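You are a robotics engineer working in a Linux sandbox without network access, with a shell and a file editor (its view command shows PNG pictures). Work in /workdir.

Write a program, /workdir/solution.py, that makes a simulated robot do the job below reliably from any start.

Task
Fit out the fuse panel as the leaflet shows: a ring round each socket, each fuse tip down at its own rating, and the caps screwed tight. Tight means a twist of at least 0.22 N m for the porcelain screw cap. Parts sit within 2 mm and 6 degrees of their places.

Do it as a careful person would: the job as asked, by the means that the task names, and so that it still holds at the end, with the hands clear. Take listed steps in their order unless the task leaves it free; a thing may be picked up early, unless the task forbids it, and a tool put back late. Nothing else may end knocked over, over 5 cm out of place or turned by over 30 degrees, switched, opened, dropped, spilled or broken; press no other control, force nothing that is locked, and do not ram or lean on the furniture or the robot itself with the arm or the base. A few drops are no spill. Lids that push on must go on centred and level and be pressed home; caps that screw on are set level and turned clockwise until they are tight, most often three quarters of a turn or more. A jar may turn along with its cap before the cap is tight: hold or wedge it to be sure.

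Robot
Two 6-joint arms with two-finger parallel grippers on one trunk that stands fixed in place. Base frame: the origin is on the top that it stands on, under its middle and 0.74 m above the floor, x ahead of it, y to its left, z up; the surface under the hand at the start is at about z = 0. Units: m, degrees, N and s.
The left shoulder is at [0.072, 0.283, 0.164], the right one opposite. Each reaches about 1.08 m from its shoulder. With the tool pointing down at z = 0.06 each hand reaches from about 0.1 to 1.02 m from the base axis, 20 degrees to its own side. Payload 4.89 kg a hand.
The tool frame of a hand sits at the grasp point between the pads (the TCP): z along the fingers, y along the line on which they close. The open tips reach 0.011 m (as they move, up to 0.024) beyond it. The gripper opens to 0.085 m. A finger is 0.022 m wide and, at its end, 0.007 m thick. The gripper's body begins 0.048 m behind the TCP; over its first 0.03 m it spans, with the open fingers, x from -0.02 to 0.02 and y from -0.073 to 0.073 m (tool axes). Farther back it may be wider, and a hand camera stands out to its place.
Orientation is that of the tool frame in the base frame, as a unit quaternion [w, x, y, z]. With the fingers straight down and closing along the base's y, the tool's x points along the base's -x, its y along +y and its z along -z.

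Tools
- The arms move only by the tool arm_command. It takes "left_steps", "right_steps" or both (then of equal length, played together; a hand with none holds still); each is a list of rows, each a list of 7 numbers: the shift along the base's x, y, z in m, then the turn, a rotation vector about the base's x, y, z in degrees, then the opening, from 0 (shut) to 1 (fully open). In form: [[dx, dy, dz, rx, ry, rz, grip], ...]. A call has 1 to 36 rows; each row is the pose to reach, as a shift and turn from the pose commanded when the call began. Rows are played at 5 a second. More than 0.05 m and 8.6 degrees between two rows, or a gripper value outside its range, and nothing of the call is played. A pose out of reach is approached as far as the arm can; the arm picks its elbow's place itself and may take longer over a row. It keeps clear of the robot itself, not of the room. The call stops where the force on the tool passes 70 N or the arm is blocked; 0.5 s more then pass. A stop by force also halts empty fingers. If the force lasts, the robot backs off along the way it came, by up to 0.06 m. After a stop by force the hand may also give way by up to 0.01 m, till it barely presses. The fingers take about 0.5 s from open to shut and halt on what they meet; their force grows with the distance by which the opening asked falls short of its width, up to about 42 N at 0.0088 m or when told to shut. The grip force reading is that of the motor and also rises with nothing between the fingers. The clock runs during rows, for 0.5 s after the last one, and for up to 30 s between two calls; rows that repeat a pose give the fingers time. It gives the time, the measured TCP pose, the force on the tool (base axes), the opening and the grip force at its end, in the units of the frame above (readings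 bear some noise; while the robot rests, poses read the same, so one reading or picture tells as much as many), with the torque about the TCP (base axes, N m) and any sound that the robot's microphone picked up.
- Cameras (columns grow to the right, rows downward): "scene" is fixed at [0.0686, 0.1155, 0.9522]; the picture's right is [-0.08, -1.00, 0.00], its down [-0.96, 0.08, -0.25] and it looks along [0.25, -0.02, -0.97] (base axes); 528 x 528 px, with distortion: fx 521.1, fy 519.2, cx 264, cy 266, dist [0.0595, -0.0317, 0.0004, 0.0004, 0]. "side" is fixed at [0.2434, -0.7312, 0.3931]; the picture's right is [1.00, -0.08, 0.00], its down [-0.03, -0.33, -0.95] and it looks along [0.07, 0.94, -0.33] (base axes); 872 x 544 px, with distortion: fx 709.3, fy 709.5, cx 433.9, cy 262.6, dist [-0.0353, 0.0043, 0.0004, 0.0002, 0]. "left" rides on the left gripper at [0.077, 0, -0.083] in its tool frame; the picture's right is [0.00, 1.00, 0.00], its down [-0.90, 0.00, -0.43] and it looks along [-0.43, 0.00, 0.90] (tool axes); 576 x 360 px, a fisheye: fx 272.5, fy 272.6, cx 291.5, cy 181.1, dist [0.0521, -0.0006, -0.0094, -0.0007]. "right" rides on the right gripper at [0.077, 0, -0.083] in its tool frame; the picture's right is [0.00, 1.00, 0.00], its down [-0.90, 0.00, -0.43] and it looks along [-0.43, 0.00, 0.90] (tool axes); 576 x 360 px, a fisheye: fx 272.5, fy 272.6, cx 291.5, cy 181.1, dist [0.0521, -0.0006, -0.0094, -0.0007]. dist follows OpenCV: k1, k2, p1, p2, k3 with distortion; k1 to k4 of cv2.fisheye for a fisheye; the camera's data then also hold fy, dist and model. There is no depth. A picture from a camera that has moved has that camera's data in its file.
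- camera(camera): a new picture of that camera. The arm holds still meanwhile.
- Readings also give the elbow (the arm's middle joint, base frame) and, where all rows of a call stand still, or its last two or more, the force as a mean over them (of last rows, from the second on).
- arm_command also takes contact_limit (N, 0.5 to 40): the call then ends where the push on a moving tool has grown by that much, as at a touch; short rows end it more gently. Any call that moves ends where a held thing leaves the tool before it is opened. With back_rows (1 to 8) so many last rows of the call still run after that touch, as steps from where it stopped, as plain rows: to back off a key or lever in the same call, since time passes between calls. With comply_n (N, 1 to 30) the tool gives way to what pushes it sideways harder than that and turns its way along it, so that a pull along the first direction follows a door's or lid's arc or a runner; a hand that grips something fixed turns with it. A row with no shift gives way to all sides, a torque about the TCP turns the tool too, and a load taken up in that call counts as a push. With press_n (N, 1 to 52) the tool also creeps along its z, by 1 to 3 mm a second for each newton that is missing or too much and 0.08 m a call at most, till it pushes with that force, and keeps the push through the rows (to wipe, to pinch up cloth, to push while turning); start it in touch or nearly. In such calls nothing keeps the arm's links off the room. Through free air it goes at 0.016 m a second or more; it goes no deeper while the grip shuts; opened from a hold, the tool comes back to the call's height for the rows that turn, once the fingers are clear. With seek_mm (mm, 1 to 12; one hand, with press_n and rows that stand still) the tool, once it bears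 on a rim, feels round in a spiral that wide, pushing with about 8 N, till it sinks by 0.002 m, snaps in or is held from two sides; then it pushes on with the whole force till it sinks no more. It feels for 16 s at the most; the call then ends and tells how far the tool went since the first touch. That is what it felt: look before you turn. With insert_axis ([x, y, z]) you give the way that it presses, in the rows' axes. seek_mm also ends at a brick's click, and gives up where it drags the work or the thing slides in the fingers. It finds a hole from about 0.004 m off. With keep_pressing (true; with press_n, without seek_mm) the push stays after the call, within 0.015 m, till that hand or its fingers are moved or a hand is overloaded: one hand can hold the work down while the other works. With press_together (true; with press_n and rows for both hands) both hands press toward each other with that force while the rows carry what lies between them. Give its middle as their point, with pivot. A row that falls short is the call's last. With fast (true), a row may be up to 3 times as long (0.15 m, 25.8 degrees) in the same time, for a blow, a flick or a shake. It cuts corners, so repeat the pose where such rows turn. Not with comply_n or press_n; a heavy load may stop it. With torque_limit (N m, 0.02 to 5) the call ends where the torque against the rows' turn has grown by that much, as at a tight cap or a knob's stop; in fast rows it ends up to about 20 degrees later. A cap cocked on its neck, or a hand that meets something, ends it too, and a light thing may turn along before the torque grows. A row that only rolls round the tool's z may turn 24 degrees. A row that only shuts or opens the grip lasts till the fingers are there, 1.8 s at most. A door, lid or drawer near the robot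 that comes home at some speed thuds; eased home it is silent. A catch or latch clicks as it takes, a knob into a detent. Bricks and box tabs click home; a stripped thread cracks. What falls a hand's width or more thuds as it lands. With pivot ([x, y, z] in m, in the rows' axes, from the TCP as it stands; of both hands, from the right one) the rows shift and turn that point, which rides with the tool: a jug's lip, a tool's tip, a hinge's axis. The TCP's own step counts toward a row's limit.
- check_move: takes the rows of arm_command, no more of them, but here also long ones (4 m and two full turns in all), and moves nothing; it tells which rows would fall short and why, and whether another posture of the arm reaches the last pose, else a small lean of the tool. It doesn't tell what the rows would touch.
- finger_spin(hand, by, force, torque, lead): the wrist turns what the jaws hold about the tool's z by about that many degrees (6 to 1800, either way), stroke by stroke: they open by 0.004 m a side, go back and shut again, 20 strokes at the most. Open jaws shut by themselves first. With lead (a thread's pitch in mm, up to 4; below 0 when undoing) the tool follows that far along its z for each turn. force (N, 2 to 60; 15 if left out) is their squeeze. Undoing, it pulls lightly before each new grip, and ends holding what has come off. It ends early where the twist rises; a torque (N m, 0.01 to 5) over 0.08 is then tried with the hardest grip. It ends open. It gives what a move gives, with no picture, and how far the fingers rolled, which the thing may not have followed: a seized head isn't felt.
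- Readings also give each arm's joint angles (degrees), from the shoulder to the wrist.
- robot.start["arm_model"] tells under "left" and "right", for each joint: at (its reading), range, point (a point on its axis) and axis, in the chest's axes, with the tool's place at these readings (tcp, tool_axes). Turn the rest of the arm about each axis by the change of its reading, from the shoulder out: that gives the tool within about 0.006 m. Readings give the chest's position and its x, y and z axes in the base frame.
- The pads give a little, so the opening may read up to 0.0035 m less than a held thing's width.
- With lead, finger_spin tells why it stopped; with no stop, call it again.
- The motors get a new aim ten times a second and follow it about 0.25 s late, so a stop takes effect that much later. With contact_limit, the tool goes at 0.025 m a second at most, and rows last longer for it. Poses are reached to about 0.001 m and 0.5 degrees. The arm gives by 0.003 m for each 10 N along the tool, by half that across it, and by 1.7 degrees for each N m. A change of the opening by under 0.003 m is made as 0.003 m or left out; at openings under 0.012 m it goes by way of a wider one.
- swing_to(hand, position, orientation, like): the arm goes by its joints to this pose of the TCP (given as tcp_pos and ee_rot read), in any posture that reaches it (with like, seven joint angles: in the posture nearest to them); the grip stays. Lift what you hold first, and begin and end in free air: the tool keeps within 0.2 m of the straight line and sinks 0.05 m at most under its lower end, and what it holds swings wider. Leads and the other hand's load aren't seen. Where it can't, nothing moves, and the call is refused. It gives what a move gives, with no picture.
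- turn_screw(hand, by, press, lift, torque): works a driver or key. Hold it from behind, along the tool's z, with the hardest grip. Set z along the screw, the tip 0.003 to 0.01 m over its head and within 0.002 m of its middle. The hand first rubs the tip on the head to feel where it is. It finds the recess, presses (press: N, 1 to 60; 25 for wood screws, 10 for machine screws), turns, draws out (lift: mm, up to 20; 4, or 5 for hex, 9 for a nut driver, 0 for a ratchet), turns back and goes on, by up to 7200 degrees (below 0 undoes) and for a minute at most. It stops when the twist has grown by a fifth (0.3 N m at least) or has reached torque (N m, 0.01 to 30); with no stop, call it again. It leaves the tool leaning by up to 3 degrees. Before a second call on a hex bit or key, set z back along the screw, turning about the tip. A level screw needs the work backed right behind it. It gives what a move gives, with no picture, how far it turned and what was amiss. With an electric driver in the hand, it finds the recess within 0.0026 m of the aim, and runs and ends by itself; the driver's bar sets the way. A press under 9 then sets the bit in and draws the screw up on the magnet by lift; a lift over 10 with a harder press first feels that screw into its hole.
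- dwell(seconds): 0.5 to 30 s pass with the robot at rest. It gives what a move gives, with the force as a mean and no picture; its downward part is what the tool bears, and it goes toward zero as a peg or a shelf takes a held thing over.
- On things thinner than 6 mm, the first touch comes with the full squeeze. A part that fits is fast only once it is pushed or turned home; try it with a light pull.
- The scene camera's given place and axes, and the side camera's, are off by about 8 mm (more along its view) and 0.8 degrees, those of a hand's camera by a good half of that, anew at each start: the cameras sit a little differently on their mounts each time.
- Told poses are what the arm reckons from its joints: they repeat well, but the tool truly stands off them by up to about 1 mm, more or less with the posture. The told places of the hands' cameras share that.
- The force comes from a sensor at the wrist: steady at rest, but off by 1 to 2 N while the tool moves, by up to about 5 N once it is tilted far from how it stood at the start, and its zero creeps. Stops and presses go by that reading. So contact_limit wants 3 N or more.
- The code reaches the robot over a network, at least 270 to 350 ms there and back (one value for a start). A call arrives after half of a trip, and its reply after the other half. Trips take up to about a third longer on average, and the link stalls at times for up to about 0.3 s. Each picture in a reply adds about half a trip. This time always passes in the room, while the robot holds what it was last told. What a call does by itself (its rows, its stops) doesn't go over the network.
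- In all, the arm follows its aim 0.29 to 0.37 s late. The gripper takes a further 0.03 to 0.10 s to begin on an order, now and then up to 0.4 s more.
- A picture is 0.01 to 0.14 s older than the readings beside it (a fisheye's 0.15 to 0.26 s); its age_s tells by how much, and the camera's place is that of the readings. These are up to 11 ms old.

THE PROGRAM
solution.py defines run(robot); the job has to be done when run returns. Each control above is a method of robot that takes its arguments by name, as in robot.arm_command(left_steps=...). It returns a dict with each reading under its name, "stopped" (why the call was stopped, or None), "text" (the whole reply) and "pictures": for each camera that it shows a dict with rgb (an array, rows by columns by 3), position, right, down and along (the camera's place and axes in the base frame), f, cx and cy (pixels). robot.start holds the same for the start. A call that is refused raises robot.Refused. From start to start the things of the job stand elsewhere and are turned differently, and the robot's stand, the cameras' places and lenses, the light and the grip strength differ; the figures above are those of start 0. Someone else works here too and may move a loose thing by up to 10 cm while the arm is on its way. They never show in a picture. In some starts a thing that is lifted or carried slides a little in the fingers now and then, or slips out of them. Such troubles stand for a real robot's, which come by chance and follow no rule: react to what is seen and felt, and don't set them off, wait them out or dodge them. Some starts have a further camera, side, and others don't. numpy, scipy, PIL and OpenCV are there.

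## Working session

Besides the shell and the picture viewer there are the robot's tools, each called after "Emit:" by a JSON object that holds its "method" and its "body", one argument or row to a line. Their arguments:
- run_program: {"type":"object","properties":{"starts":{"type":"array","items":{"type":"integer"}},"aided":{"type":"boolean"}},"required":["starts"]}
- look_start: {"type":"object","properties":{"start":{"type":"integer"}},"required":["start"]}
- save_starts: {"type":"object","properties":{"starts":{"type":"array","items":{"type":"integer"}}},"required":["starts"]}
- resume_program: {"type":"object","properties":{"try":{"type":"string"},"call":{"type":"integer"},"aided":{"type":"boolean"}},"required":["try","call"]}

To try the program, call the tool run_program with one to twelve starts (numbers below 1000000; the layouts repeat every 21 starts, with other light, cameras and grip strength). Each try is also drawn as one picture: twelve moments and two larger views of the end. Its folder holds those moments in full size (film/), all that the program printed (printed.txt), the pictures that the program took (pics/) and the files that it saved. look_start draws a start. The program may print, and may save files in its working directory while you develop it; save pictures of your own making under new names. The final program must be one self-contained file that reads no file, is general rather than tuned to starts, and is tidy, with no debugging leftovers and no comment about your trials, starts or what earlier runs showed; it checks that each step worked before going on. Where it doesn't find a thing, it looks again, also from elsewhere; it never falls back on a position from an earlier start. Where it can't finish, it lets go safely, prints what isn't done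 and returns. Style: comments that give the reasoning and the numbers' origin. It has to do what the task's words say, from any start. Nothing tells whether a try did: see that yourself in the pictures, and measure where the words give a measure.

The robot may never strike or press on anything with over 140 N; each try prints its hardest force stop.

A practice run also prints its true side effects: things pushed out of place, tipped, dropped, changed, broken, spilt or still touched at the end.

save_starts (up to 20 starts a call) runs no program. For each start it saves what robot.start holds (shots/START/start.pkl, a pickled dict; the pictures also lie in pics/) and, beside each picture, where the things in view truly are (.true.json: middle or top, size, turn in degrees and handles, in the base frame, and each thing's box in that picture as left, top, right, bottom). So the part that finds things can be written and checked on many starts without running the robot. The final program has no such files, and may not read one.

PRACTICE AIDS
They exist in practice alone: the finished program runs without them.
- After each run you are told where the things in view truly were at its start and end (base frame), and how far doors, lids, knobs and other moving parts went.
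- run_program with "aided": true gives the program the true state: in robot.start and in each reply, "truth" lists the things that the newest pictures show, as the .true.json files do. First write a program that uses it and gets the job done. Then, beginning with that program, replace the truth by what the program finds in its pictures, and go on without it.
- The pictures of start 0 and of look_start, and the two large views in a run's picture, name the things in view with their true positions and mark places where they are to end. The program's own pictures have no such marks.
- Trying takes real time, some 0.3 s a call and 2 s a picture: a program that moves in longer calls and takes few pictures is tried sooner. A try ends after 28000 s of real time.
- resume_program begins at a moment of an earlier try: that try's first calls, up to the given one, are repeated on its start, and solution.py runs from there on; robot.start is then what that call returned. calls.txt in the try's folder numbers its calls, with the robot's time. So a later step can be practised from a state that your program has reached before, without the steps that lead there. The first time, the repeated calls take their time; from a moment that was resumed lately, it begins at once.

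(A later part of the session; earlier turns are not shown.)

```bash
cd /workdir && cat dev/p3_job.py
```

```text
# ------------------------------------------------------------------ the job

CARRY_Z = .145   # at this height of the TCP a held part clears a cap on the panel
SURVEY_Z = .24   # from here a picture takes in about half a metre of bench
# Where to look from: first over the middle of the bench before the robot, then round about.
LOOKOUTS = ((.26, 0), (.26, .2), (.26, -.2), (.36, .12), (.36, -.12), (.2, .1), (.2, -.1),
            (.36, .3), (.36, -.3), (.24, .3), (.24, -.3), (.48, .42), (.48, -.42))
BASE_ROOM = .34  # an arm works freely down on the bench from this far from its base on
LEAN = -40, 50   # how far the hand can lean near the bench, with its camera below or above
TIGHT = .22      # N m, as the task asks


def named(kind, colour):
    return f'{RATINGS[colour]} fuse' if kind is FUSE else kind.name


class Job:
    def __init__(self, robot):
        self.robot = robot
        self.hands = Hand(robot, 'right'), Hand(robot, 'left')
        self.hand = self.hands[0]
        self.panel = self.labels = None
        self.parts = []     # the loose parts as last seen
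        self.held = None    # kind of the part in the hand
        self.origin = None  # the pose in which the last part was taken up
        self.begun = False  # whether any sleeve is covered yet

    # ---- looking

    def other_hand(self):
        return self.hands[1] if self.hand is self.hands[0] else self.hands[0]

    def use(self, hand):
        """Work on with this hand; the other one makes way first."""
        self.hands[hand is self.hands[0]].fold()
        hand.unfold()
        self.hand = hand
        if hand.mount is None:
            self.calibrate()

    def lookouts(self, first=None):
        """Pictures from one lookout after another, those nearest to `first` first."""
        hand = self.hand
        for xy in LOOKOUTS if first is None else sorted(LOOKOUTS, key=lambda xy: apart(xy, first)):
            # The hand turns outward at the sides, which keeps its camera over the bench.
            above, pose = hand.here(max(hand.aim[2], CARRY_Z)), [*xy, SURVEY_Z, 150 * xy[1], 0]
            if hand.reaches(above, pose):
                hand.go(above, pose, opening=None if self.held else FULL_OPENING)
                yield hand.look()

    def hand_for(self, point):
        self.use(self.hand if apart(point, self.hand.base) > BASE_ROOM else self.other_hand())
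        return self.hand

    def calibrate(self):
        """Find the panel, and from it how the hand's camera really sits (up to 1 cm and a degree off).

        Three close pictures with the wrist rolled 110 degrees between them give the roll axis,
        the one from the lookout gives the camera's height.
        """
        hand = self.hand
        for view in self.lookouts():
            rough = spot_panel(view)
            rough = rough and rough.fitted([view], (12, 8, 5, 3, 2), mount_leeway=(0, 0, .006, .01, .01, 0))
            if rough is None:
                continue
            view.set_mount(np.zeros(6))
            views, middle = [view], rough.socket(1)
            for roll, z in ((110, .135), (0, .12), (-110, .135)):
                pose = [*middle[:2], z, hand.heading(middle) + hand.sign * roll, 0]
                if hand.reaches(pose):
                    hand.go(pose)
                    views.append(hand.look())
            panel = rough.fitted(views, (20, 14, 9, 6, 4, 3, 3), sleeves=not self.begun,
                                 mount_leeway=(.003, .003, .006, .006, .006, .006))
            if len(views) < 3 or panel is None:
                continue
            singly = [panel.fitted([view], (3, 2)) for view in views]
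            labels = [panel.label(i, views) for i in range(3)]
            if all(p and apart(p.pose, panel.pose) < .0015 for p in singly) and set(labels) == set(RATINGS):
                hand.mount, self.panel, self.labels = view.mount, panel, labels
                self.note(view)
                return
        raise Trouble('the panel was not found')

    def refit_panel(self, view):
        """Update the panel's place from a close picture. False if it isn't there any more."""
        panel = self.panel.fitted([view], (7, 4, 3, 2))
        # A label that is hidden behind the held part or a finger looks dull, and doesn't count.
        if panel is None or any(panel.label(i, [view], .3) not in (None, self.labels[i]) for i in range(3)):
            return False
        self.panel = panel
        return True

    def refind_panel(self):
        for view in self.lookouts(self.panel.pose):
            panel = spot_panel(view)
            panel = panel and panel.fitted([view], (8, 5, 3, 2))
            if panel:
                self.panel = panel
                return
        raise Trouble('the panel was not found again')

    def note(self, view):
        """Bring the list of loose parts up to date for what a picture covers; returns those in it."""
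        seen = find_parts(view, self.panel)
        self.parts = seen + [part for part in self.parts
                             if all(apart(part.top, new.top) > .02 for new in seen)
                             and not (view.slant(part.top) < 38
                                      and view.sees(part.top + circle(part.kind.radius, 0)[0]).all())]
        return seen

    def standing(self, kind, colour):
        return [part for part in self.parts if part.kind is kind and part.colour == colour]

    def choose(self, kind, colour):
        """The wanted part that is nearest to the robot; if none is known, the bench is searched."""
        if not self.standing(kind, colour):
            views = []
            for view in self.lookouts(self.hand.aim):
                views.append(view)
                self.note(view)
                if self.standing(kind, colour):
                    break
            else:
                self.rescue(kind, colour, views)
        return min(self.standing(kind, colour), key=lambda part: part.top[0])

    # ---- taking a part

    def room(self, kind, pose, wider=0):
        """Least distance from the open fingers at a pose to other parts and to the panel's sockets."""
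        things = [(other.top, other.kind.radius + .004 * (other.kind is FUSE))  # a fuse has its collar
                  for other in self.parts if apart(other.top, pose) > .015]
        things += [(self.panel.socket(i, SLEEVE_Z), .036) for i in range(3)]
        room, tips = 1., pose[2] - kind.tips
        for top, radius in things:
            if top[2] > tips - .002:
                x, y, _ = np.abs((top - pose[:3]) @ hand_frame(pose[3], 0))
                # A finger is 22 mm wide and 7 mm thick at its tip, and thickens by 0.4 mm a mm upward.
                back = (kind.opening + wider) / 2 + .007 + .4 * max(0, top[2] - tips)
                room = min(room, np.hypot(max(0, x - .011), max(0, y - back, kind.radius - y)) - radius)
        return room

    def grasp_pose(self, part, failed):
        """The reachable grasp with room for the fingers and the least turning, unlike the failed ones."""
        hand, kind = self.hand, part.kind
        tips = part.top[2] - kind.depth
        if part.by_tray or apart(part.top, self.panel.pose) < .18:
            tips = max(tips, TRAY_RIM + .0015)  # stay above the tray's rim and the panel's plate
        to_base = self.other_hand().base - part.top
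        cramped = np.hypot(*to_base[:2]) < .2

        def cost(pose):
            cost = 50 * max(0, .008 - self.room(kind, pose)) + abs(pose[3] - hand.yaw) / 2000 + abs(pose[4]) / 30
            cost += sum(np.exp(-((pose[3] - yaw + 90) % 180 - 90) ** 2 / 900)
                        for top, yaw in failed if apart(top, part.top) < .015) / 2
            # The camera belongs on the side away from the leaflet, or from the other arm's base.
            facing = np.degrees(np.arctan2(to_base[1], to_base[0])) if cramped else 0
            return cost + (1 - np.cos(np.radians(pose[3] - facing))) * (.3 if cramped else .08)

        poses = [np.array([*part.top[:2], tips + kind.tips, yaw, pitch])
                 for yaw in np.arange(-270, 271, 10) if abs(yaw - hand.heading(part.top)) < 155
                 for pitch in ((0, -6, -12) if cramped else (0,))]
        for pose in sorted(poses, key=cost)[:30]:
            if hand.reaches(hand.here(max(hand.aim[2], .125)), [*pose[:2], CARRY_Z, *pose[3:]], pose):
                return pose
        raise Trouble(f'the {named(kind, part.colour)} is out of reach')

    def pick(self, kind, colour):
        """Take such a part and lift it. Returns how it sits in the hand, as find_held() does."""
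        failed = []
        for _ in range(10):
            part = self.choose(kind, colour)
            hand = self.hand_for(part.top)
            pose = self.grasp_pose(part, failed)
            hand.go(hand.here(max(hand.aim[2], .125)), [*pose[:2], .125, *pose[3:]],
                    pose + [0, 0, .06, 0, 0], opening=kind.opening)

            # Look again from close by: the part or a neighbour may have been moved.
            room, earlier = self.room(kind, pose), part
            part = next((p for p in self.note(hand.look()) if p.kind is kind and p.colour == colour
                         and apart(p.top, earlier.top) < .008), None)
            if part is None:
                failed.append((earlier.top, pose[3]))
                continue
            if (self.room(kind, pose) < min(room - .003, .004) or part.by_tray > earlier.by_tray
                    or abs(part.top[2] - earlier.top[2]) > .002):
                continue
            pose[:2] = part.top[:2]
            grasp = self.take(part, pose)
            if grasp is not None:
                return grasp
            failed.append((part.top, pose[3]))
        raise Trouble(f'the {named(kind, colour)} could not be taken')

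    def take(self, part, pose):
        """Come down round a part, grip and lift it. If anything is amiss, leave it and return None."""
        hand, kind = self.hand, part.kind
        hand.go(pose + [0, 0, kind.depth + .012, 0, 0], opening=kind.opening)
        # A last look before the fingers pass its top: coming down on its edge would tip it over.
        if stands_at(hand.look(), kind, part.top):
            hand.feel(pose, 5)
        if hand.pos[2] < pose[2] + .002:
            view = hand.look()
            frame = view.tool @ DOWN
            # The pads will bring the part to the middle between them.
            grasp = np.array([*((part.top - view.tcp) @ frame * [1, 0, 1]), np.degrees(np.arcsin(frame[2, 0]))])
            seen = find_held(view, kind, grasp)
            if seen is not None and np.linalg.norm(seen[:3] - grasp[:3]) < .004:
                hand.jaws(0)
                if hand.holds(kind.width):
                    self.held, self.origin = kind, pose
                    self.parts.remove(part)
                    hand.go(hand.here(CARRY_Z))
                    return grasp
                hand.jaws(kind.opening)
        hand.go(hand.here(pose[2] + .06))
        return None

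    def let_go(self, kind):
        self.hand.jaws(max(kind.opening - .003, self.hand.gap + .008))
        self.held = None
        self.hand.go(self.hand.here(.128))

    def recover(self):
        """After a trouble: set a part that is still held back where it was taken, and lift the hand clear."""
        hand = self.hand
        if self.held and hand.gap > .01:
            hand.go(hand.here(CARRY_Z), [*self.origin[:2], CARRY_Z, *self.origin[3:]])
            hand.feel(self.origin - [0, 0, .002, 0, 0])
            self.let_go(self.held)
        self.held = None
        above = hand.here(max(hand.aim[2], CARRY_Z))
        hand.go(above, [*above[:4], 0], opening=max(hand.opening, .04))

    # ---- standing up a part that has fallen

    def rescue(self, kind, colour, views):
        """Look for such a part in any pose, and handle it until it is seen standing.

        Among the trays the fingers have to come straight down, and that way they can only lay the
        part on a bare place. There they have room to take it aslant and turn it by a right angle.
        """
        for spot in likely_spots(views, kind, colour, self.panel, self.parts)[:5]:
            self.hand_for(spot)
            clearing, tried = None, []
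            for _ in range(12):
                close = self.look_round(spot)
                if self.standing(kind, colour):
                    return
                fallen = find_fallen(close, kind, colour, spot)
                if fallen is None:
                    break
                if clearing is None:
                    print(f'The {named(kind, colour)} has fallen over and is stood up again.')
                    clearing = self.find_clearing()
                cramped = any(by_tray(view, fallen[0]) for view in close) or apart(fallen[0], self.panel.pose) < .18
                held = self.take_fallen(kind, *fallen, self.grips(kind, *fallen, clearing, cramped), tried)
                spot = fallen[0] if held is None else self.set_down(kind, *held, clearing)
        raise Trouble(f'no {named(kind, colour)} was found that can be taken')

    def look_round(self, spot):
        """Close pictures of a spot from three sides."""
        hand, views = self.hand, []
        for yaw in (60, 0, -60, 120, -120):
            poses = hand.here(max(hand.aim[2], .125)), [*spot[:2], .125, yaw, 0]
            if len(views) < 3 and hand.reaches(*poses):
                hand.go(*poses, opening=FULL_OPENING)
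                views.append(hand.look())
                self.note(views[-1])
        if len(views) < 2:
            raise Trouble('a fallen part is out of reach')
        return views

    def find_clearing(self):
        """A bare place beside the leaflet, on the hand's own side, with room to lean the hand both ways."""
        hand = self.hand
        wish = np.array([.51, .44 * hand.sign, 0])
        view = next(self.lookouts(wish))
        # Leaning inward, the camera comes down near the bench 0.13 from the fingertips.
        needed = np.array([[x, y * hand.sign, 0] for x in np.arange(-.06, .061, .01) for y in np.arange(-.15, .1, .01)])
        shifts = [(x, y, 0) for x in np.arange(-.12, .041, .02) for y in np.arange(-.08, .081, .02)]
        for spot in wish + sorted(shifts, key=np.linalg.norm):
            if is_bare(view, spot + needed) and hand.reaches(*([*spot[:2], .03, 90 * hand.sign, pitch]
                                                               for pitch in LEAN)):
                return spot
        raise Trouble('there is no bare place to stand a part up')

    def grips(self, kind, middle, axis, clearing, cramped):
        """Ways to take a fallen part, the most promising first: their names, poses and widths."""
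        hand, grips = self.hand, []
        along = np.degrees(np.arctan2(axis[1], axis[0]))
        if apart(middle, clearing) < .04 and axis[1] * hand.sign > .87:
            tips = np.array([*middle[:2], kind.radius])
            pose = [*(tips + hand_frame(along, LEAN[1]) @ UP * kind.tips), along, LEAN[1]]
            grips.append((-1, 'aslant', np.array(pose), kind.width))
        # Across the part or, where something is in the way there, by its ends or off its middle.
        for rank, (turned, shift) in enumerate(((0, 0), (90, 0), (0, .01), (0, -.01))):
            endwise = turned and abs(axis[2]) < .4
            width = kind.height if endwise else kind.width
            # A steep fuse is taken near its upper end, as its lower one may be in a collar.
            x, y, z = middle + axis * (shift + .012 * axis[2] * (kind is FUSE))
            for floor in (TRAY_RIM + .0005, .003)[not cramped:]:
                for yaw in along + turned + np.arange(-360, 361, 180):
                    pose = np.array([x, y, max(z - .008, floor) + kind.tips, yaw, 0])
                    cost = (rank + 1.5 * (floor < TRAY_RIM) + 300 * max(0, .006 - self.room(kind, pose, width - kind.width))
                            + (1 - np.cos(np.radians(yaw))) * (3 if x > .4 else .1))  # the camera, off the leaflet
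                    if abs(yaw - hand.heading(middle)) < 155:
                        grips.append((cost, (rank, round(pose[2], 3) > z - .007 + kind.tips), pose, width))
        return [grip[1:] for grip in sorted(grips, key=lambda grip: grip[0])]

    def take_fallen(self, kind, middle, axis, grips, tried):
        """Try the first grip that hasn't failed there. Gives the part's middle and axis in the hand, or None."""
        hand = self.hand
        for name, pose, width in grips:
            path = hand.here(max(hand.aim[2], CARRY_Z)), [*pose[:2], CARRY_Z, *pose[3:]], pose + [0, 0, .04, 0, 0]
            if not any(name == other and apart(middle, at) < .01 for other, at in tried) and hand.reaches(*path, pose):
                break
        else:
            raise Trouble(f'the fallen {kind.name} can not be gripped')
        hand.go(*path, opening=width + .016)
        hand.feel(pose)
        if hand.stopped:  # a finger rests on something; that will do if it is hardly short
            hand.go(hand.here(hand.aim[2] + .0015))
        if hand.pos[2] < pose[2] + .008:
            hand.jaws(0)
            if hand.holds(width):
                self.held, self.origin, frame = kind, pose, hand.tool @ DOWN
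                # The pads centre the part and square it up.
                held_axis = axis @ frame * ([1, 0, 1] if width == kind.width else [0, 1, 0])
                held = (middle - hand.pos) @ frame * [1, 0, 1], held_axis / np.linalg.norm(held_axis)
                out = hand.here() + [*(.025 * (axis * np.sign(axis[2]) if abs(axis[2]) > .7 else UP)), 0, 0]
                hand.go(out, [*out[:2], CARRY_Z, *out[3:]])
                if hand.holds(width):
                    return held
                self.held = None
            hand.jaws(width + .016)
        tried.append((name, middle))
        hand.go(hand.here(CARRY_Z), [*hand.aim[:2], CARRY_Z, hand.yaw, 0])
        return None

    def set_down(self, kind, middle, axis, spot):
        """Put the held part down upright if the hand can lean that far, else lying with its top outward."""
        hand = self.hand

        def merit(way):
            _, y, z = hand_frame(*way) @ axis
            return (2 + z if z > .98 else y * hand.sign) - abs(way[0] - 90 * hand.sign) / 1e4

        ways = [(yaw, pitch) for yaw in (-90, 90) for pitch in range(LEAN[0], LEAN[1] + 1)] + [(0, 0), (180 * hand.sign, 0)]
        for way in sorted(ways, key=merit, reverse=True)[:40]:
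            frame = hand_frame(*way)
            pose = np.array([*(spot + rest_height(kind, (frame @ axis)[None]) * UP - frame @ middle), *way])
            path = [*pose[:2], CARRY_Z, way[0], hand.pitch], [*pose[:2], CARRY_Z, *way], pose + [0, 0, .015, 0, 0]
            if hand.reaches(*path, pose):
                break
        else:
            raise Trouble(f'the {kind.name} can not be put down')
        hand.go(*path)
        hand.feel(pose - [0, 0, .006, 0, 0], 3)
        self.let_go(kind)
        hand.go([*hand.aim[:3], hand.yaw, 0])
        return spot + kind.radius * UP

    # ---- fitting a part

    def pose_over(self, index, grasp, yaw, top_z):
        """The hand's pose that holds a part upright over a socket, with its top at this height."""
        return np.array([*(self.panel.socket(index, top_z) - hand_frame(yaw, -grasp[3]) @ grasp[:3]), yaw, -grasp[3]])

    def bring(self, kind, index, grasp):
        """Hover over a socket until one picture shows both the panel and the held part where expected."""
        hand = self.hand
        for attempt in range(6):
            # With the hand along the panel, the camera has the most of it in sight.
            # A glint or glare is left behind by turning.
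            yaws = [self.panel.yaw + 35 * (attempt // 2) + turned for turned in range(-540, 541, 30)]
            yaws = [yaw for yaw in yaws if abs(yaw - hand.heading(self.panel.socket(index))) < 110]
            yaws.sort(key=lambda yaw: abs(yaw - hand.yaw) / 400
                      + abs(np.sin(np.radians(yaw - self.panel.yaw - 35 * (attempt // 2)))))
            for yaw in yaws:
                seat = self.pose_over(index, grasp, yaw, kind.seat)
                over = [*seat[:2], CARRY_Z, *seat[3:]]
                if hand.reaches(over, seat):
                    break
            else:
                raise Trouble('the socket is out of reach')
            hand.go(over)
            if not hand.holds(kind.width):
                raise Trouble(f'the {kind.name} has slipped out of the fingers')
            view = hand.look()
            seen = find_held(view, kind, grasp)
            if not self.refit_panel(view):
                self.refind_panel()
            elif seen is not None:
                grasp, before = seen, seat
                seat = self.pose_over(index, grasp, yaw, kind.seat)
                if apart(seat, before) < .004 and abs(seat[4] - before[4]) < 3:
                    return grasp, seat
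        raise Trouble(f'the {kind.name} could not be lined up with its socket')

    def insert(self, kind, index, grasp):
        """Lower the held part into its socket."""
        hand = self.hand
        for _ in range(3):
            grasp, seat = self.bring(kind, index, grasp)
            entry = seat[2] + SLEEVE_Z - (kind.seat - kind.height)  # where the part's foot meets the sleeve
            hand.go([*seat[:2], entry + .012, *seat[3:]])
            # The fingers don't fit into the sleeve: a fuse is let go for its last few millimetres.
            lowest = max(seat[2] - .003, SLEEVE_Z + kind.tips + .0015) if kind is FUSE else seat[2] - .003
            hand.feel([*seat[:2], lowest, *seat[3:]])
            slack = {RING: .004, FUSE: lowest - seat[2] + .004, CAP: .0015}[kind]
            if hand.holds(kind.width) and seat[2] + slack < hand.pos[2] < entry + .003:
                hand.play(hand.rows([hand.here()] * 2), press_n=6, seek_mm=3)
            if not hand.holds(kind.width):
                raise Trouble(f'the {kind.name} has slipped out of the fingers')
            if hand.pos[2] < seat[2] + slack + .002 * (kind is CAP):
                return
            hand.go(hand.here(CARRY_Z))
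        raise Trouble(f'the {kind.name} does not go into its socket')

    def spin(self, by, **options):
        """Turn the cap between the fingers; one call lasts for about three turns."""
        hand = self.hand
        hand.read(self.robot.finger_spin(hand=hand.side, by=by, force=20,
                                         lead=float(np.copysign(PITCH * 1000, by)), **options))
        hand.opening = 0 if hand.gap < CAP.width + .003 else hand.gap

    def screw(self, index):
        """Run a cap down its thread and measure the twist that it then withstands."""
        hand, socket = self.hand, self.panel.socket(index)
        if abs(hand.pitch) > 1.5 or apart(hand.pos, socket) > .002:  # it has to turn about its own axis
            hand.jaws(CAP.opening)
            hand.go([*socket[:2], CAP.seat + CAP.tips - CAP.depth, hand.yaw, 0])
        self.held = None
        for _ in range(4):
            self.spin(1500, torque=1.6 * TIGHT)
            if hand.stopped:
                break
        # The pads carry little twist on the corners of the cap's flats, which come every
        # 30 degrees. So the wrist goes on in small steps until half as much again as asked is read.
        hand.go([*hand.aim[:3], max(hand.yaw, hand.heading(socket) - 110), 0], opening=CAP.opening)
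        zero, twist = hand.moment[2], 0.
        hand.jaws(0)
        for _ in range(22 if hand.holds(CAP.width) else 0):
            hand.play([[0, 0, 0, 0, 0, -2, 0]] * 3)
            twist = max(twist, hand.moment[2] - zero)
            if twist > 1.5 * TIGHT:
                break
        return twist

    def looks_seated(self, kind, index):
        """Look whether the part is home in its socket; if in doubt, again from another side."""
        hand = self.hand
        for attempt in range(2):
            socket = self.panel.socket(index)
            if attempt:
                hand.go([*socket[:2], .128, hand.heading(socket) + (50 if hand.yaw < hand.heading(socket) else -50), 0])
            view = hand.look()
            if not self.refit_panel(view):
                self.refind_panel()
            elif (ring_is_seated(view, self.panel.socket(index)) if kind is RING else
                  stands_at(view, kind, self.panel.socket(index, kind.home),
                            self.labels[index] if kind is FUSE else None)):
                return True
        return False

    def feel_top(self, kind, index):
        """The height of the part's top in a socket as the fingertips feel it, or None if it isn't there."""
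        hand, socket = self.hand, self.panel.socket(index)
        yaw = np.clip(hand.yaw, hand.heading(socket) - 110, hand.heading(socket) + 110)
        opening, tips = (.038, CAP.tips) if kind is RING else (.004, FUSE.tips)  # astride the sleeve, or shut
        hand.go(hand.here(max(hand.aim[2], CARRY_Z)), [*socket[:2], CARRY_Z, yaw, 0], opening=opening)
        hand.feel(hand.here(kind.home + tips - .005))
        top = hand.pos[2] - tips if hand.stopped else None
        hand.go(hand.here(CARRY_Z))
        return top

    def take_out(self, kind, index, top):
        """Lift a part that sits badly out of its socket again. Returns how it sits in the hand, or None."""
        hand = self.hand
        tips = max(top - kind.depth, SLEEVE_Z + .0015 if kind is FUSE else BLOCK_Z + .002)
        hand.go(hand.here(top + kind.tips + .01), opening=kind.opening)
        hand.feel(hand.here(tips + kind.tips), 5)
        if not hand.stopped:
            hand.jaws(0)
            for _ in range(3 if kind is CAP and hand.holds(kind.width) else 0):
                self.spin(-1500)
                if hand.holds(kind.width):
                    break
        if not hand.holds(kind.width):
            self.let_go(kind)
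            return None
        self.held = kind
        hand.go(hand.here(CARRY_Z))
        return np.array([0, 0, top - tips - kind.tips, 0])

    def fit(self, kind, index):
        """One step of the job, tried again until it is seen or felt to be done."""
        colour, grasp = self.labels[index] if kind is FUSE else None, None
        for _ in range(5):
            try:
                self.insert(kind, index, self.pick(kind, colour) if grasp is None else grasp)
                twist = self.screw(index) if kind is CAP else None
                self.let_go(kind)
                top = kind.home if self.looks_seated(kind, index) else self.feel_top(kind, index)
                if top is not None and abs(top - kind.home) < .002 and (twist is None or twist > 1.15 * TIGHT):
                    return
                print(f'The {named(kind, colour)} is not home in socket {index + 1}.')
                grasp = None if top is None else self.take_out(kind, index, top)
            except (Trouble, self.robot.Refused) as trouble:
                print(f'Socket {index + 1}: {trouble}.')
                grasp = None
                self.recover()
        raise Trouble(f'the {named(kind, colour)} could not be fitted')

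    def work(self):
        """Do the steps in their order; returns those that are left."""
        steps = [(kind, index) for kind in (RING, FUSE, CAP) for index in range(3)]
        try:
            self.use(self.hands[0])
            while steps:
                self.fit(*steps[0])
                self.begun = True
                steps.pop(0)
        except (Trouble, self.robot.Refused) as trouble:
            print(f'Giving up: {trouble}.')
        try:
            self.recover()
            self.hand.go(self.hand.here(max(self.hand.aim[2], SURVEY_Z)))
        except (Trouble, self.robot.Refused) as trouble:
            print(f'The hand is not clear: {trouble}.')
        return steps


def run(robot):
    left = Job(robot).work()
    if left:
        print('Not done:', ', '.join(f'{kind.name} in socket {index + 1}' for kind, index in left))
    else:
        print('All three sockets have their ring, their fuse and a tight cap.')
```

```bash
cd /workdir && cat dev/wrap.py dev/x_slip.py dev/sum.py dev/rl.py dev/t_vis.py dev/x_reach.py; ls runs; ls runs/018*
```

```text
# ---- development wrapper
import pickle as _pk, time as _tm, builtins as _b, traceback as _tb, inspect as _in
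_LOG=[]
def note(*a):
    with open('notes.txt','a') as f: _b.print(*a,file=f)
class _Spy:
    def __init__(s,r): s.r=r; s.start=r.start; s.Refused=r.Refused; s.n=0; s.t=0; s.last=None
    def __getattr__(s,name):
        def call(**kw):
            who='>'.join([f.function for f in _in.stack(0)[1:7] if f.function not in('call','play','run','_run','work','<module>')][::-1][-3:])
            try: r=getattr(s.r,name)(**kw)
            except s.r.Refused as e: note('REFUSED',name,who,e); raise
            s.n+=1
            if name=='camera': _LOG.append(dict(n=s.n,who=who,pic=r['pictures'][kw['camera']],side=kw['camera'],last=s.last,truth=r.get('truth'))); note(s.n,'camera',who)
            elif name=='check_move':
                if 'every row' not in r['text']: note(s.n,'check',who,r['text'][:230].replace('\n',' '))
            else:
                h=kw.get('hand') or ('left' if 'left_steps' in kw else 'right'); s.last={k:v for k,v in r.items() if k not in('pictures','truth')}
                y=Rotation.from_quat(np.roll(r[h+'_ee_rot'],-1)).as_matrix()[:,1]
                opt={k:v for k,v in kw.items() if not k.endswith('steps') and k not in('position','orientation','like','hand')}
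                extra={k:v for k,v in r.items() if not k.startswith(('left','right','chest','time','stopped','text','truth','pictures'))}
                note(s.n,'t%.0f'%r['time'],h[0],who,np.round(np.array(r[h+'_tcp_pos'])*1000,1),'yaw %.0f'%np.degrees(np.arctan2(-y[0],y[1])),'gap %.1f'%(r[h+'_finger_gap']*1000),'F',r[h+'_ft_force'],'Mz',r[h+'_moment'][2],opt or '',(r['stopped'] or '')[:60],extra or '',
                     ('| '+' '.join(l for l in r['text'].split('\n') if not l.startswith(('left_','right_','chest','time')))[:400]) if name=='finger_spin' or 'seek_mm' in kw else '')
            return r
        return call
_run=run
def run(robot):
    try: (globals().get('experiment') or _run)(_Spy(robot))
    except Exception: note(_tb.format_exc()); _b.print(_tb.format_exc()[-600:])
    finally: _pk.dump(_LOG,open('log.pkl','wb'))
def _trace(owner,name,fmt):
    f=getattr(owner,name) if owner else globals()[name]
    def g(*a,**k):
        r=f(*a,**k); note('   #',name,fmt(r,*a)); return r
    setattr(owner,name,g) if owner else globals().__setitem__(name,g)
_mm=lambda v:None if v is None else np.round(np.array(v)*([1000]*3+[1])[:len(v)],1)
_trace(None,'find_held',lambda r,v,k,g:f'{k.name} {_mm(g)} '+('same' if r is g else f'CHANGED {_mm(r)}'))
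_trace(Job,'refit_panel',lambda r,s,v:f'{_mm(s.panel.pose[:2])} {s.panel.yaw:.1f}' if r else 'FAILED')
_trace(Job,'looks_seated',lambda r,*a:'ok' if r else 'FAILED')
_trace(Job,'feel_top',lambda r,*a:r)
_trace(Job,'screw',lambda r,*a:'twist %.2f'%r)
_trace(Job,'note',lambda r,*a:' '.join(f'{p.colour or p.kind.name}{_mm(p.top)}' for p in r))
_trace(None,'likely_spots',lambda r,*a:' '.join(str(_mm(p[:2])) for p in r))
_trace(None,'find_fallen',lambda r,*a:r and f'{_mm(r[0])} axis {np.round(r[1],2)}')
_trace(None,'stands_at',lambda r,*a:'ok' if r else 'NOT THERE')
_trace(Job,'find_clearing',lambda r,*a:r)
_trace(Job,'take_fallen',lambda r,*a:r and f'{_mm(r[0])} axis {np.round(r[1],2)}')

def experiment(robot):
    "The whole job, but some parts are let fall on purpose while they are lifted."
    rng=np.random.default_rng(int(robot.start['pictures']['left']['rgb'].sum())%100000)
    plan={RING:[rng.random()<.35 for _ in range(3)],FUSE:[rng.random()<.7 for _ in range(3)],CAP:[rng.random()<.6 for _ in range(3)]}
    pick=Job.pick; fit=Job.fit; st={}
    def fit2(self,kind,index): st['drop']=plan[kind][index]; return fit(self,kind,index)
    def pick2(self,kind,colour):
        g=pick(self,kind,colour)
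        if not st.pop('drop',0): return g
        h=self.hand; h.go([*(h.aim[:2]+rng.normal(0,.004,2)),rng.uniform(.09,.14),h.yaw,rng.uniform(-14,14)])
        h.jaws(.085); self.held=None; note('DROP',kind.name,colour); raise Trouble('test drop '+kind.name)
    Job.pick=pick2; Job.fit=fit2
    try: _run(robot)
    finally: Job.pick=pick; Job.fit=fit
# summary of a batch of dev runs
import sys,glob,re
for d in sorted(glob.glob(f'/workdir/runs/{sys.argv[1]}_*'),key=lambda d:int(d.split('start')[1])):
    try: N=open(d+'/notes.txt').read().split('\n')
    except: print(d,'no notes'); continue
    c=lambda p:sum(bool(re.search(p,l)) for l in N)
    print(d.split('/')[-1],'seek',c("'seek_mm'"),'changed',c(r'CHANGED \['),'heldNone',c('CHANGED None'),'refitF',c('refit_panel FAILED'),'seatF',c('looks_seated FAILED'),'picklooks',c('camera.*fit>pick>look'),'bringlooks',c('camera.*bring>look'),'seatlooks',c('camera.*looks_seated>look'),'cal',c('camera.*calibrate>lookouts'),'tw',[l.split()[-1] for l in N if '# screw' in l],'REF',c('REFUSED'),'|',open(d+'/printed.txt').read().replace('All three sockets have their ring, their fuse and a tight cap.','OK').replace('\n',' ')[:400])
# load a dev run's pictures as Views, calibrated as the program does
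import pickle,sys,glob,re,numpy as np,cv2
sys.path.insert(0,'/workdir/dev')
from sheet import sheet
import p1_vision as P
from p1_vision import *
np.set_printoptions(precision=2,suppress=True,linewidth=170)
def load(run):
    L=pickle.load(open(f'/workdir/runs/{run}/log.pkl','rb')); nom={}; out=[]
    for e in L:
        s=e['side']; pos=np.array(e['last'][s+'_tcp_pos']); R=Rotation.from_quat(np.roll(e['last'][s+'_ee_rot'],-1)).as_matrix()
        if s not in nom: nom[s]=((e['pic']['position']-pos)@R,R.T@picture_axes(e['pic']))
        v=View(e['pic'],pos,e['last'][s+'_finger_gap'],nom[s],np.zeros(6)); v.n=e['n']; v.who=e['who']; v.side=s; v.truth=e.get('truth'); v.raw=e['pic']['rgb']; out.append(v)
    return out
def calib(V):
    pan={}
    for s in('right','left'):
        vs=[v for v in V if v.side==s]; c=[v for v in vs if 'calibrate' in v.who][-4:]
        if not c: continue
        p=spot_panel(c[0]).fitted([c[0]],(12,8,5,3,2),mount_leeway=(0,0,.006,.01,.01,0)); c[0].set_mount(np.zeros(6))
        pan[s]=p.fitted(c,(20,14,9,6,4,3,3),s=='right',(.003,.003,.006,.006,.006,.006))
        for v in vs: v.set_mount(c[0].mount)
    return pan
def overlay(v,pts,k=2,col=(0,255,0)):
    im=cv2.resize(v.raw,None,fx=k,fy=k,interpolation=cv2.INTER_CUBIC)
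    for p,s in zip(v.project(pts),v.sees(pts)):
        a=(p+.5)*k-.5; cv2.circle(im,tuple(int(x*16) for x in a),16,col if s else (255,0,255),-1,cv2.LINE_AA,4)
    cv2.putText(im,f'{v.n} {v.who}',(5,20),0,.6,(255,255,0),2)
    return im
def panel_pts(p,v): return p.point(panel_outline((v.place-p.pose[:3])@turn(p.pose[3:]),False)[:,:3])
def drops():
    S=pickle.load(open('/tmp/drop.pkl','rb'))
    for s in S:
        for v in [s['survey']]+s['close']: v.rgb=cv2.GaussianBlur(v.raw.astype(np.float32),(0,0),.6)
        s['kind']={'ring':RING,'fuse':FUSE,'cap':CAP}[s['kind']]; s['colour']=None if s['colour']=='None' else s['colour']
    return S
def crop(v,c,r=60,k=2,im=None):
    u=v.project(np.array(c)); M=np.float32([[k,0,r*k-(u[0]+.5)*k+.5*k],[0,k,r*k-(u[1]+.5)*k+.5*k]])
    return cv2.warpAffine(v.raw if im is None else im,M,(2*r*k,2*r*k),flags=cv2.INTER_CUBIC),(lambda p:v.project(p)*k+M[:,2])
exec(open('/workdir/dev/p1b_fallen.py').read())
import sys,time; sys.path.insert(0,'/workdir/dev')
from ds import *
from p1_vision import *
np.set_printoptions(precision=2,suppress=True,linewidth=170)
MS=(.003,.003,.006,.006,.006,.006)
def kind_of(name): return RING if 'ring' in name else FUSE if 'amp' in name else CAP if 'screw cap' in name else None
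COL={'ten':'red','twenty':'blue','twenty-five':'yellow'}
def views(L,side):
    es=[e for e in L if e['side']==side]; e=es[0]; nom=((np.array(e['pic']['position'])-e['pos'])@e['R'],e['R'].T@picture_axes(e['pic']))
    V=[View(e['pic'],e['pos'],e['gap'],nom,np.zeros(6)) for e in es]
    p=spot_panel(V[0]).fitted(V[:4],(20,14,9,6,4,3,3),side=='right',MS)
    for v in V[4:]: v.set_mount(V[0].mount)
    return es,V,p
if __name__=='__main__':
  S={}; tt=[]
  for n,L in logs():
    for side in('right','left'):
        es,V,p=views(L,side); lab=[p.label(i,V[:4]) for i in range(3)]
        if lab!=['red','blue','yellow']: print(n,lab)
        for i,(e,v) in enumerate(zip(es,V)):
            k=kind_of(e['tag'])
            if e['tag'].startswith(('survey','pre')):
                t0=time.time(); P=find_parts(v,p); tt.append(time.time()-t0)
                T=[(kind_of(t['name']),np.array(t['centre'])+[0,0,t['size'][2]/2],COL.get(t['name'].split()[0])) for t in e['truth'] if kind_of(t['name'])]
                for q in P:
                    m=[t for t in T if t[0] is q.kind and apart(t[1],q.top)<.008 and t[2]==q.colour]
                    if not m: print('FP',n,side,i,q.kind.name,q.top*1000,q.colour)
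                    elif abs(m[0][1][2]-q.top[2])>.002: print('Z',n,side,i,q.kind.name,q.top*1000,m[0][1]*1000,round(v.slant(q.top)))
                for t in T:
                    if min(apart(t[1],p.socket(j)) for j in range(3))>.02 and v.slant(t[1])<40 and v.sees(circle(t[0].radius,0)[0]+t[1]).all() and not any(q.kind is t[0] and apart(t[1],q.top)<.008 for q in P): print('MISS',n,side,i,t[0].name,t[1]*1000,round(v.slant(t[1])))
                if k: tgt=min([q for q in P if q.kind is k],key=lambda q:apart(q.top,e['pos']),default=None)
            if e['tag'].startswith('grip') and tgt: H=v.tool@DOWN; g=np.array([*((tgt.top-v.tcp)@H*[1,0,1]),np.degrees(np.arcsin(H[2,0]))])
            if e['tag'].startswith('over'):
                h=find_held(v,k,g)
                if h is not g: print('HELD',n,side,i,k.name,None if h is None else (h-g)*[1000,1000,1000,1])
                if p.fitted([v],(5,3,2)) is None: print('PANEL',n,side,i)
            if e['tag'].startswith('done'):
                q=p.fitted([v],(5,3,2))
                if q is None: print('PANEL',n,side,i); q=p
                j=min(range(3),key=lambda j:apart(q.socket(j),e['pos']))
                ok=ring_is_seated(v,q.socket(j)) if k is RING else stands_at(v,k,q.socket(j,.066 if k is FUSE else .092),lab[j] if k is FUSE else None)
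                if not ok: print('SEAT',n,side,i,k.name)
        if side=='right':
            for v in V[1:4]:
                if ring_is_seated(v,p.socket(1)) or stands_at(v,FUSE,p.socket(1,.066)) or stands_at(v,CAP,p.socket(1,.084)): print('bare socket passes',n)
  print(np.mean(tt),np.max(tt))

def experiment(robot):
    job=Job(robot); robot=robot.r; hand=job.hands[0]
    job.hands[1].fold(); hand.unfold(); hand.robot=robot
    hand.go([.28,.3,.2,150,0],opening=.06)
    for x,y in ((.155,.34),(.15,.38),(.13,.37)):
        for yaw in (90,120,150,180,200):
            row=[]
            for pitch in (-6,-12,-20,-30,-40):
                rows=hand.rows(hand.path([[x,y,.145,yaw,pitch],[x,y,.035,yaw,pitch]],.3,60)); t=robot.check_move(right_steps=plain(rows))['text']
                row.append('ok' if 'every row' in t else t[t.find('(row')+1:t.find(' and ')].replace('the arm would','').replace('short by',''))
            print(x,y,yaw,row)
003_start4
004_start0
005_start20
006_start20
007_start20
008_start20
009_start20
010_start1
010_start10
010_start13
010_start15
010_start2
010_start8
011_start45
011_start46
011_start47
011_start48
011_start49
011_start51
011_start53
011_start54
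011_start56
011_start58
011_start59
011_start60
012_start0
012_start1
012_start2
012_start3
013_start1
014_start10
014_start3
014_start4
014_start46
014_start5
014_start6
014_start7
014_start8
015_start10
015_start3
015_start4
015_start46
015_start49
015_start6
015_start7
015_start8
016_start0
016_start1
016_start2
016_start3
016_start5
016_start6
016_start7
016_start8
017_start100
017_start101
017_start102
017_start104
017_start105
017_start106
017_start107
017_start108
017_start109
017_start110
017_start111
018_start0
018_start1
018_start2
018_start3
019_start3
020_start3
runs/018_start0:
calls.txt
film
film.png
log.pkl
notes.txt
pics
printed.txt
solution.py

runs/018_start1:
calls.txt
film
film.png
log.pkl
notes.txt
pics
printed.txt
solution.py

runs/018_start2:
calls.txt
film
film.png
log.pkl
notes.txt
pics
printed.txt
solution.py

runs/018_start3:
calls.txt
film
film.png
log.pkl
notes.txt
pics
printed.txt
solution.py
```

```bash
cd /workdir && for s in 0 1 2 3; do echo == $s; cat runs/018_start$s/printed.txt; done; grep -n "# note" runs/018_start0/notes.txt | cut -c1-330 | head -60
```

```text
== 0
Socket 3: test drop ring.
Socket 3: the right arm was stopped: stopped in row 4 (right hand): the held thing left the tool; the commanded pose is now the measured one.
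Socket 1: test drop fuse.
The 10 A fuse has fallen over and is stood up again.
Socket 3: test drop fuse.
The 25 A fuse has fallen over and is stood up again.
Socket 2: test drop cap.
Socket 3: test drop cap.
The cap has fallen over and is stood up again.
All three sockets have their ring, their fuse and a tight cap.
== 1
Socket 2: test drop ring.
Socket 3: test drop ring.
Socket 1: test drop fuse.
Socket 1: test drop cap.
Socket 2: test drop cap.
All three sockets have their ring, their fuse and a tight cap.
== 2
Socket 1: the right arm was stopped: stopped in row 4 (right hand): the held thing left the tool; the commanded pose is now the measured one.
Socket 3: test drop ring.
Socket 1: test drop fuse.
Socket 1: the 10 A fuse could not be taken.
Socket 2: test drop cap.
Socket 3: test drop cap.
The cap has fallen over and is stood up again.
All three sockets have their ring, their fuse and a tight cap.
== 3
Socket 1: test drop ring.
Socket 2: the ring is out of reach.
Socket 2: the ring is out of reach.
Socket 2: the ring is out of reach.
Socket 2: the ring is out of reach.
Socket 2: the ring is out of reach.
Giving up: the ring could not be fitted.
Not done: ring in socket 2, ring in socket 3, fuse in socket 1, fuse in socket 2, fuse in socket 3, cap in socket 1, cap in socket 2, cap in socket 3
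15:   # note ring[144.3 227.1  20. ] ring[309.8 265.4  24. ] ring[379.7 265.7  24. ] yellow[240.5 193.7  54. ] red[310.4 193.8  54. ] blue[380.3 194.   54. ] cap[ 376.6 -228.3   46. ] cap[ 307.1 -222.8   46. ] cap[ 237.5 -217.1   46. ]
18:   # note ring[144.7 228.1  20. ]
41:   # note ring[311.1 266.   24. ] yellow[241.9 193.6  54. ]
63:   # note ring[381. 266.  24.] yellow[242.1 193.5  54. ] red[311.8 193.5  54. ]
78:   # note ring[386.3 270.2  24. ] red[312.2 193.6  54. ] blue[382.1 193.9  54. ]
81:   # note ring[385.9 270.   24. ] red[312.  193.6  54. ] blue[382.  193.8  54. ]
93:   # note ring[381.6 277.6  24. ] red[312.3 194.   54. ] blue[382.2 194.3  54. ]
96:   # note ring[381.2 277.3  24. ] red[312.  193.6  54. ] blue[382.  193.9  54. ]
118:   # note yellow[241.6 193.6  54. ] red[311.7 193.9  54. ] blue[381.5 194.1  54. ]
133:   # note red[338.7   0.4  50. ] blue[293.   50.1  50. ] yellow[241.5 193.7  54. ] blue[381.2 194.2  54. ]
136:   # note 
139:   # note yellow[241.2 196.5  50. ] blue[380. 194.  54.] cap[ 376.4 -228.7   46. ] cap[ 306.8 -223.    46. ] cap[ 237.3 -217.7   46. ]
142:   # note yellow[241.2 193.5  54. ] blue[381.1 193.8  54. ] cap[ 307.5 -223.3   46. ]
145:   # note cap[ 376.1 -229.3   46. ] cap[ 306.5 -223.8   46. ] cap[ 236.9 -218.4   46. ]
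148:   # note yellow[240.6 193.9  54. ] blue[379.9 194.2  54. ] cap[ 237.4 -216.9   46. ]
151:   # note yellow[241.5 197.6  50. ] cap[ 375.9 -228.9   46. ] cap[ 306.4 -223.3   46. ] cap[ 236.6 -217.7   46. ]
154:   # note yellow[241.7 194.   54. ] blue[381.3 194.3  54. ]
157:   # note cap[ 375.8 -228.8   46. ] cap[ 306.  -223.4   46. ] cap[ 236.4 -218.    46. ]
160:   # note blue[382.1 194.3  54. ]
163:   # note cap[ 375.3 -229.3   46. ] cap[ 305.8 -224.    46. ]
166:   # note yellow[242.  194.1  54. ] blue[381.5 194.7  54. ]
169:   # note cap[ 375.2 -228.7   46. ] cap[ 305.5 -223.5   46. ] cap[ 236.1 -218.1   46. ]
173:   # note 
177:   # note yellow[241.1 193.8  54. ]
180:   # note yellow[241.6 193.7  54. ]
183:   # note yellow[241.6 193.5  54. ]
200:   # note 
203:   # note 
206:   # note 
220:   # note red[ 510. -441.   50.]
223:   # note red[ 510.1 -440.9   50. ]
226:   # note red[ 510.1 -441.    50. ]
229:   # note red[ 510.1 -440.8   50. ]
252:   # note blue[381.4 193.9  54. ]
275:   # note yellow[241.3 193.7  54. ]
290:   # note red[3.387e+02 2.000e-01 5.000e+01]
293:   # note cap[ 237.9 -217.4   46. ]
296:   # note 
299:   # note cap[ 307.7 -223.4   46. ]
302:   # note 
305:   # note cap[ 376.6 -228.6   46. ] cap[ 307.  -223.1   46. ] cap[ 237.4 -217.6   46. ]
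308:   # note cap[ 376.2 -228.7   46. ] cap[ 306.5 -223.2   46. ] cap[ 236.8 -217.6   46. ]
312:   # note cap[ 376.4 -229.2   46. ] cap[ 306.7 -223.7   46. ] cap[ 237.1 -218.2   46. ]
315:   # note cap[ 375.7 -228.6   46. ] cap[ 306.  -223.2   46. ] cap[ 236.4 -217.7   46. ]
318:   # note cap[ 375.1 -228.8   46. ] cap[ 305.3 -223.5   46. ] cap[ 235.9 -218.1   46. ]
321:   # note cap[ 375.5 -229.4   46. ] cap[ 306.1 -224.    46. ]
324:   # note 
328:   # note 
331:   # note 
334:   # note 
351:   # note 
354:   # note 
357:   # note 
371:   # note yellow[ 510.8 -441.4   50. ]
374:   # note yellow[ 510.9 -441.5   50. ]
377:   # note yellow[ 510.8 -441.6   50. ]
380:   # note yellow[ 510.9 -441.2   50. ]
417:   # note cap[ 376.6 -228.7   46. ] cap[ 306.8 -223.1   46. ] cap[ 237.  -217.6   46. ]
420:   # note cap[ 305.9 -223.2   46. ] cap[ 235.9 -217.6   46. ]
449:   # note cap[ 375.7 -228.8   46. ] cap[ 305.7 -223.3   46. ]
```

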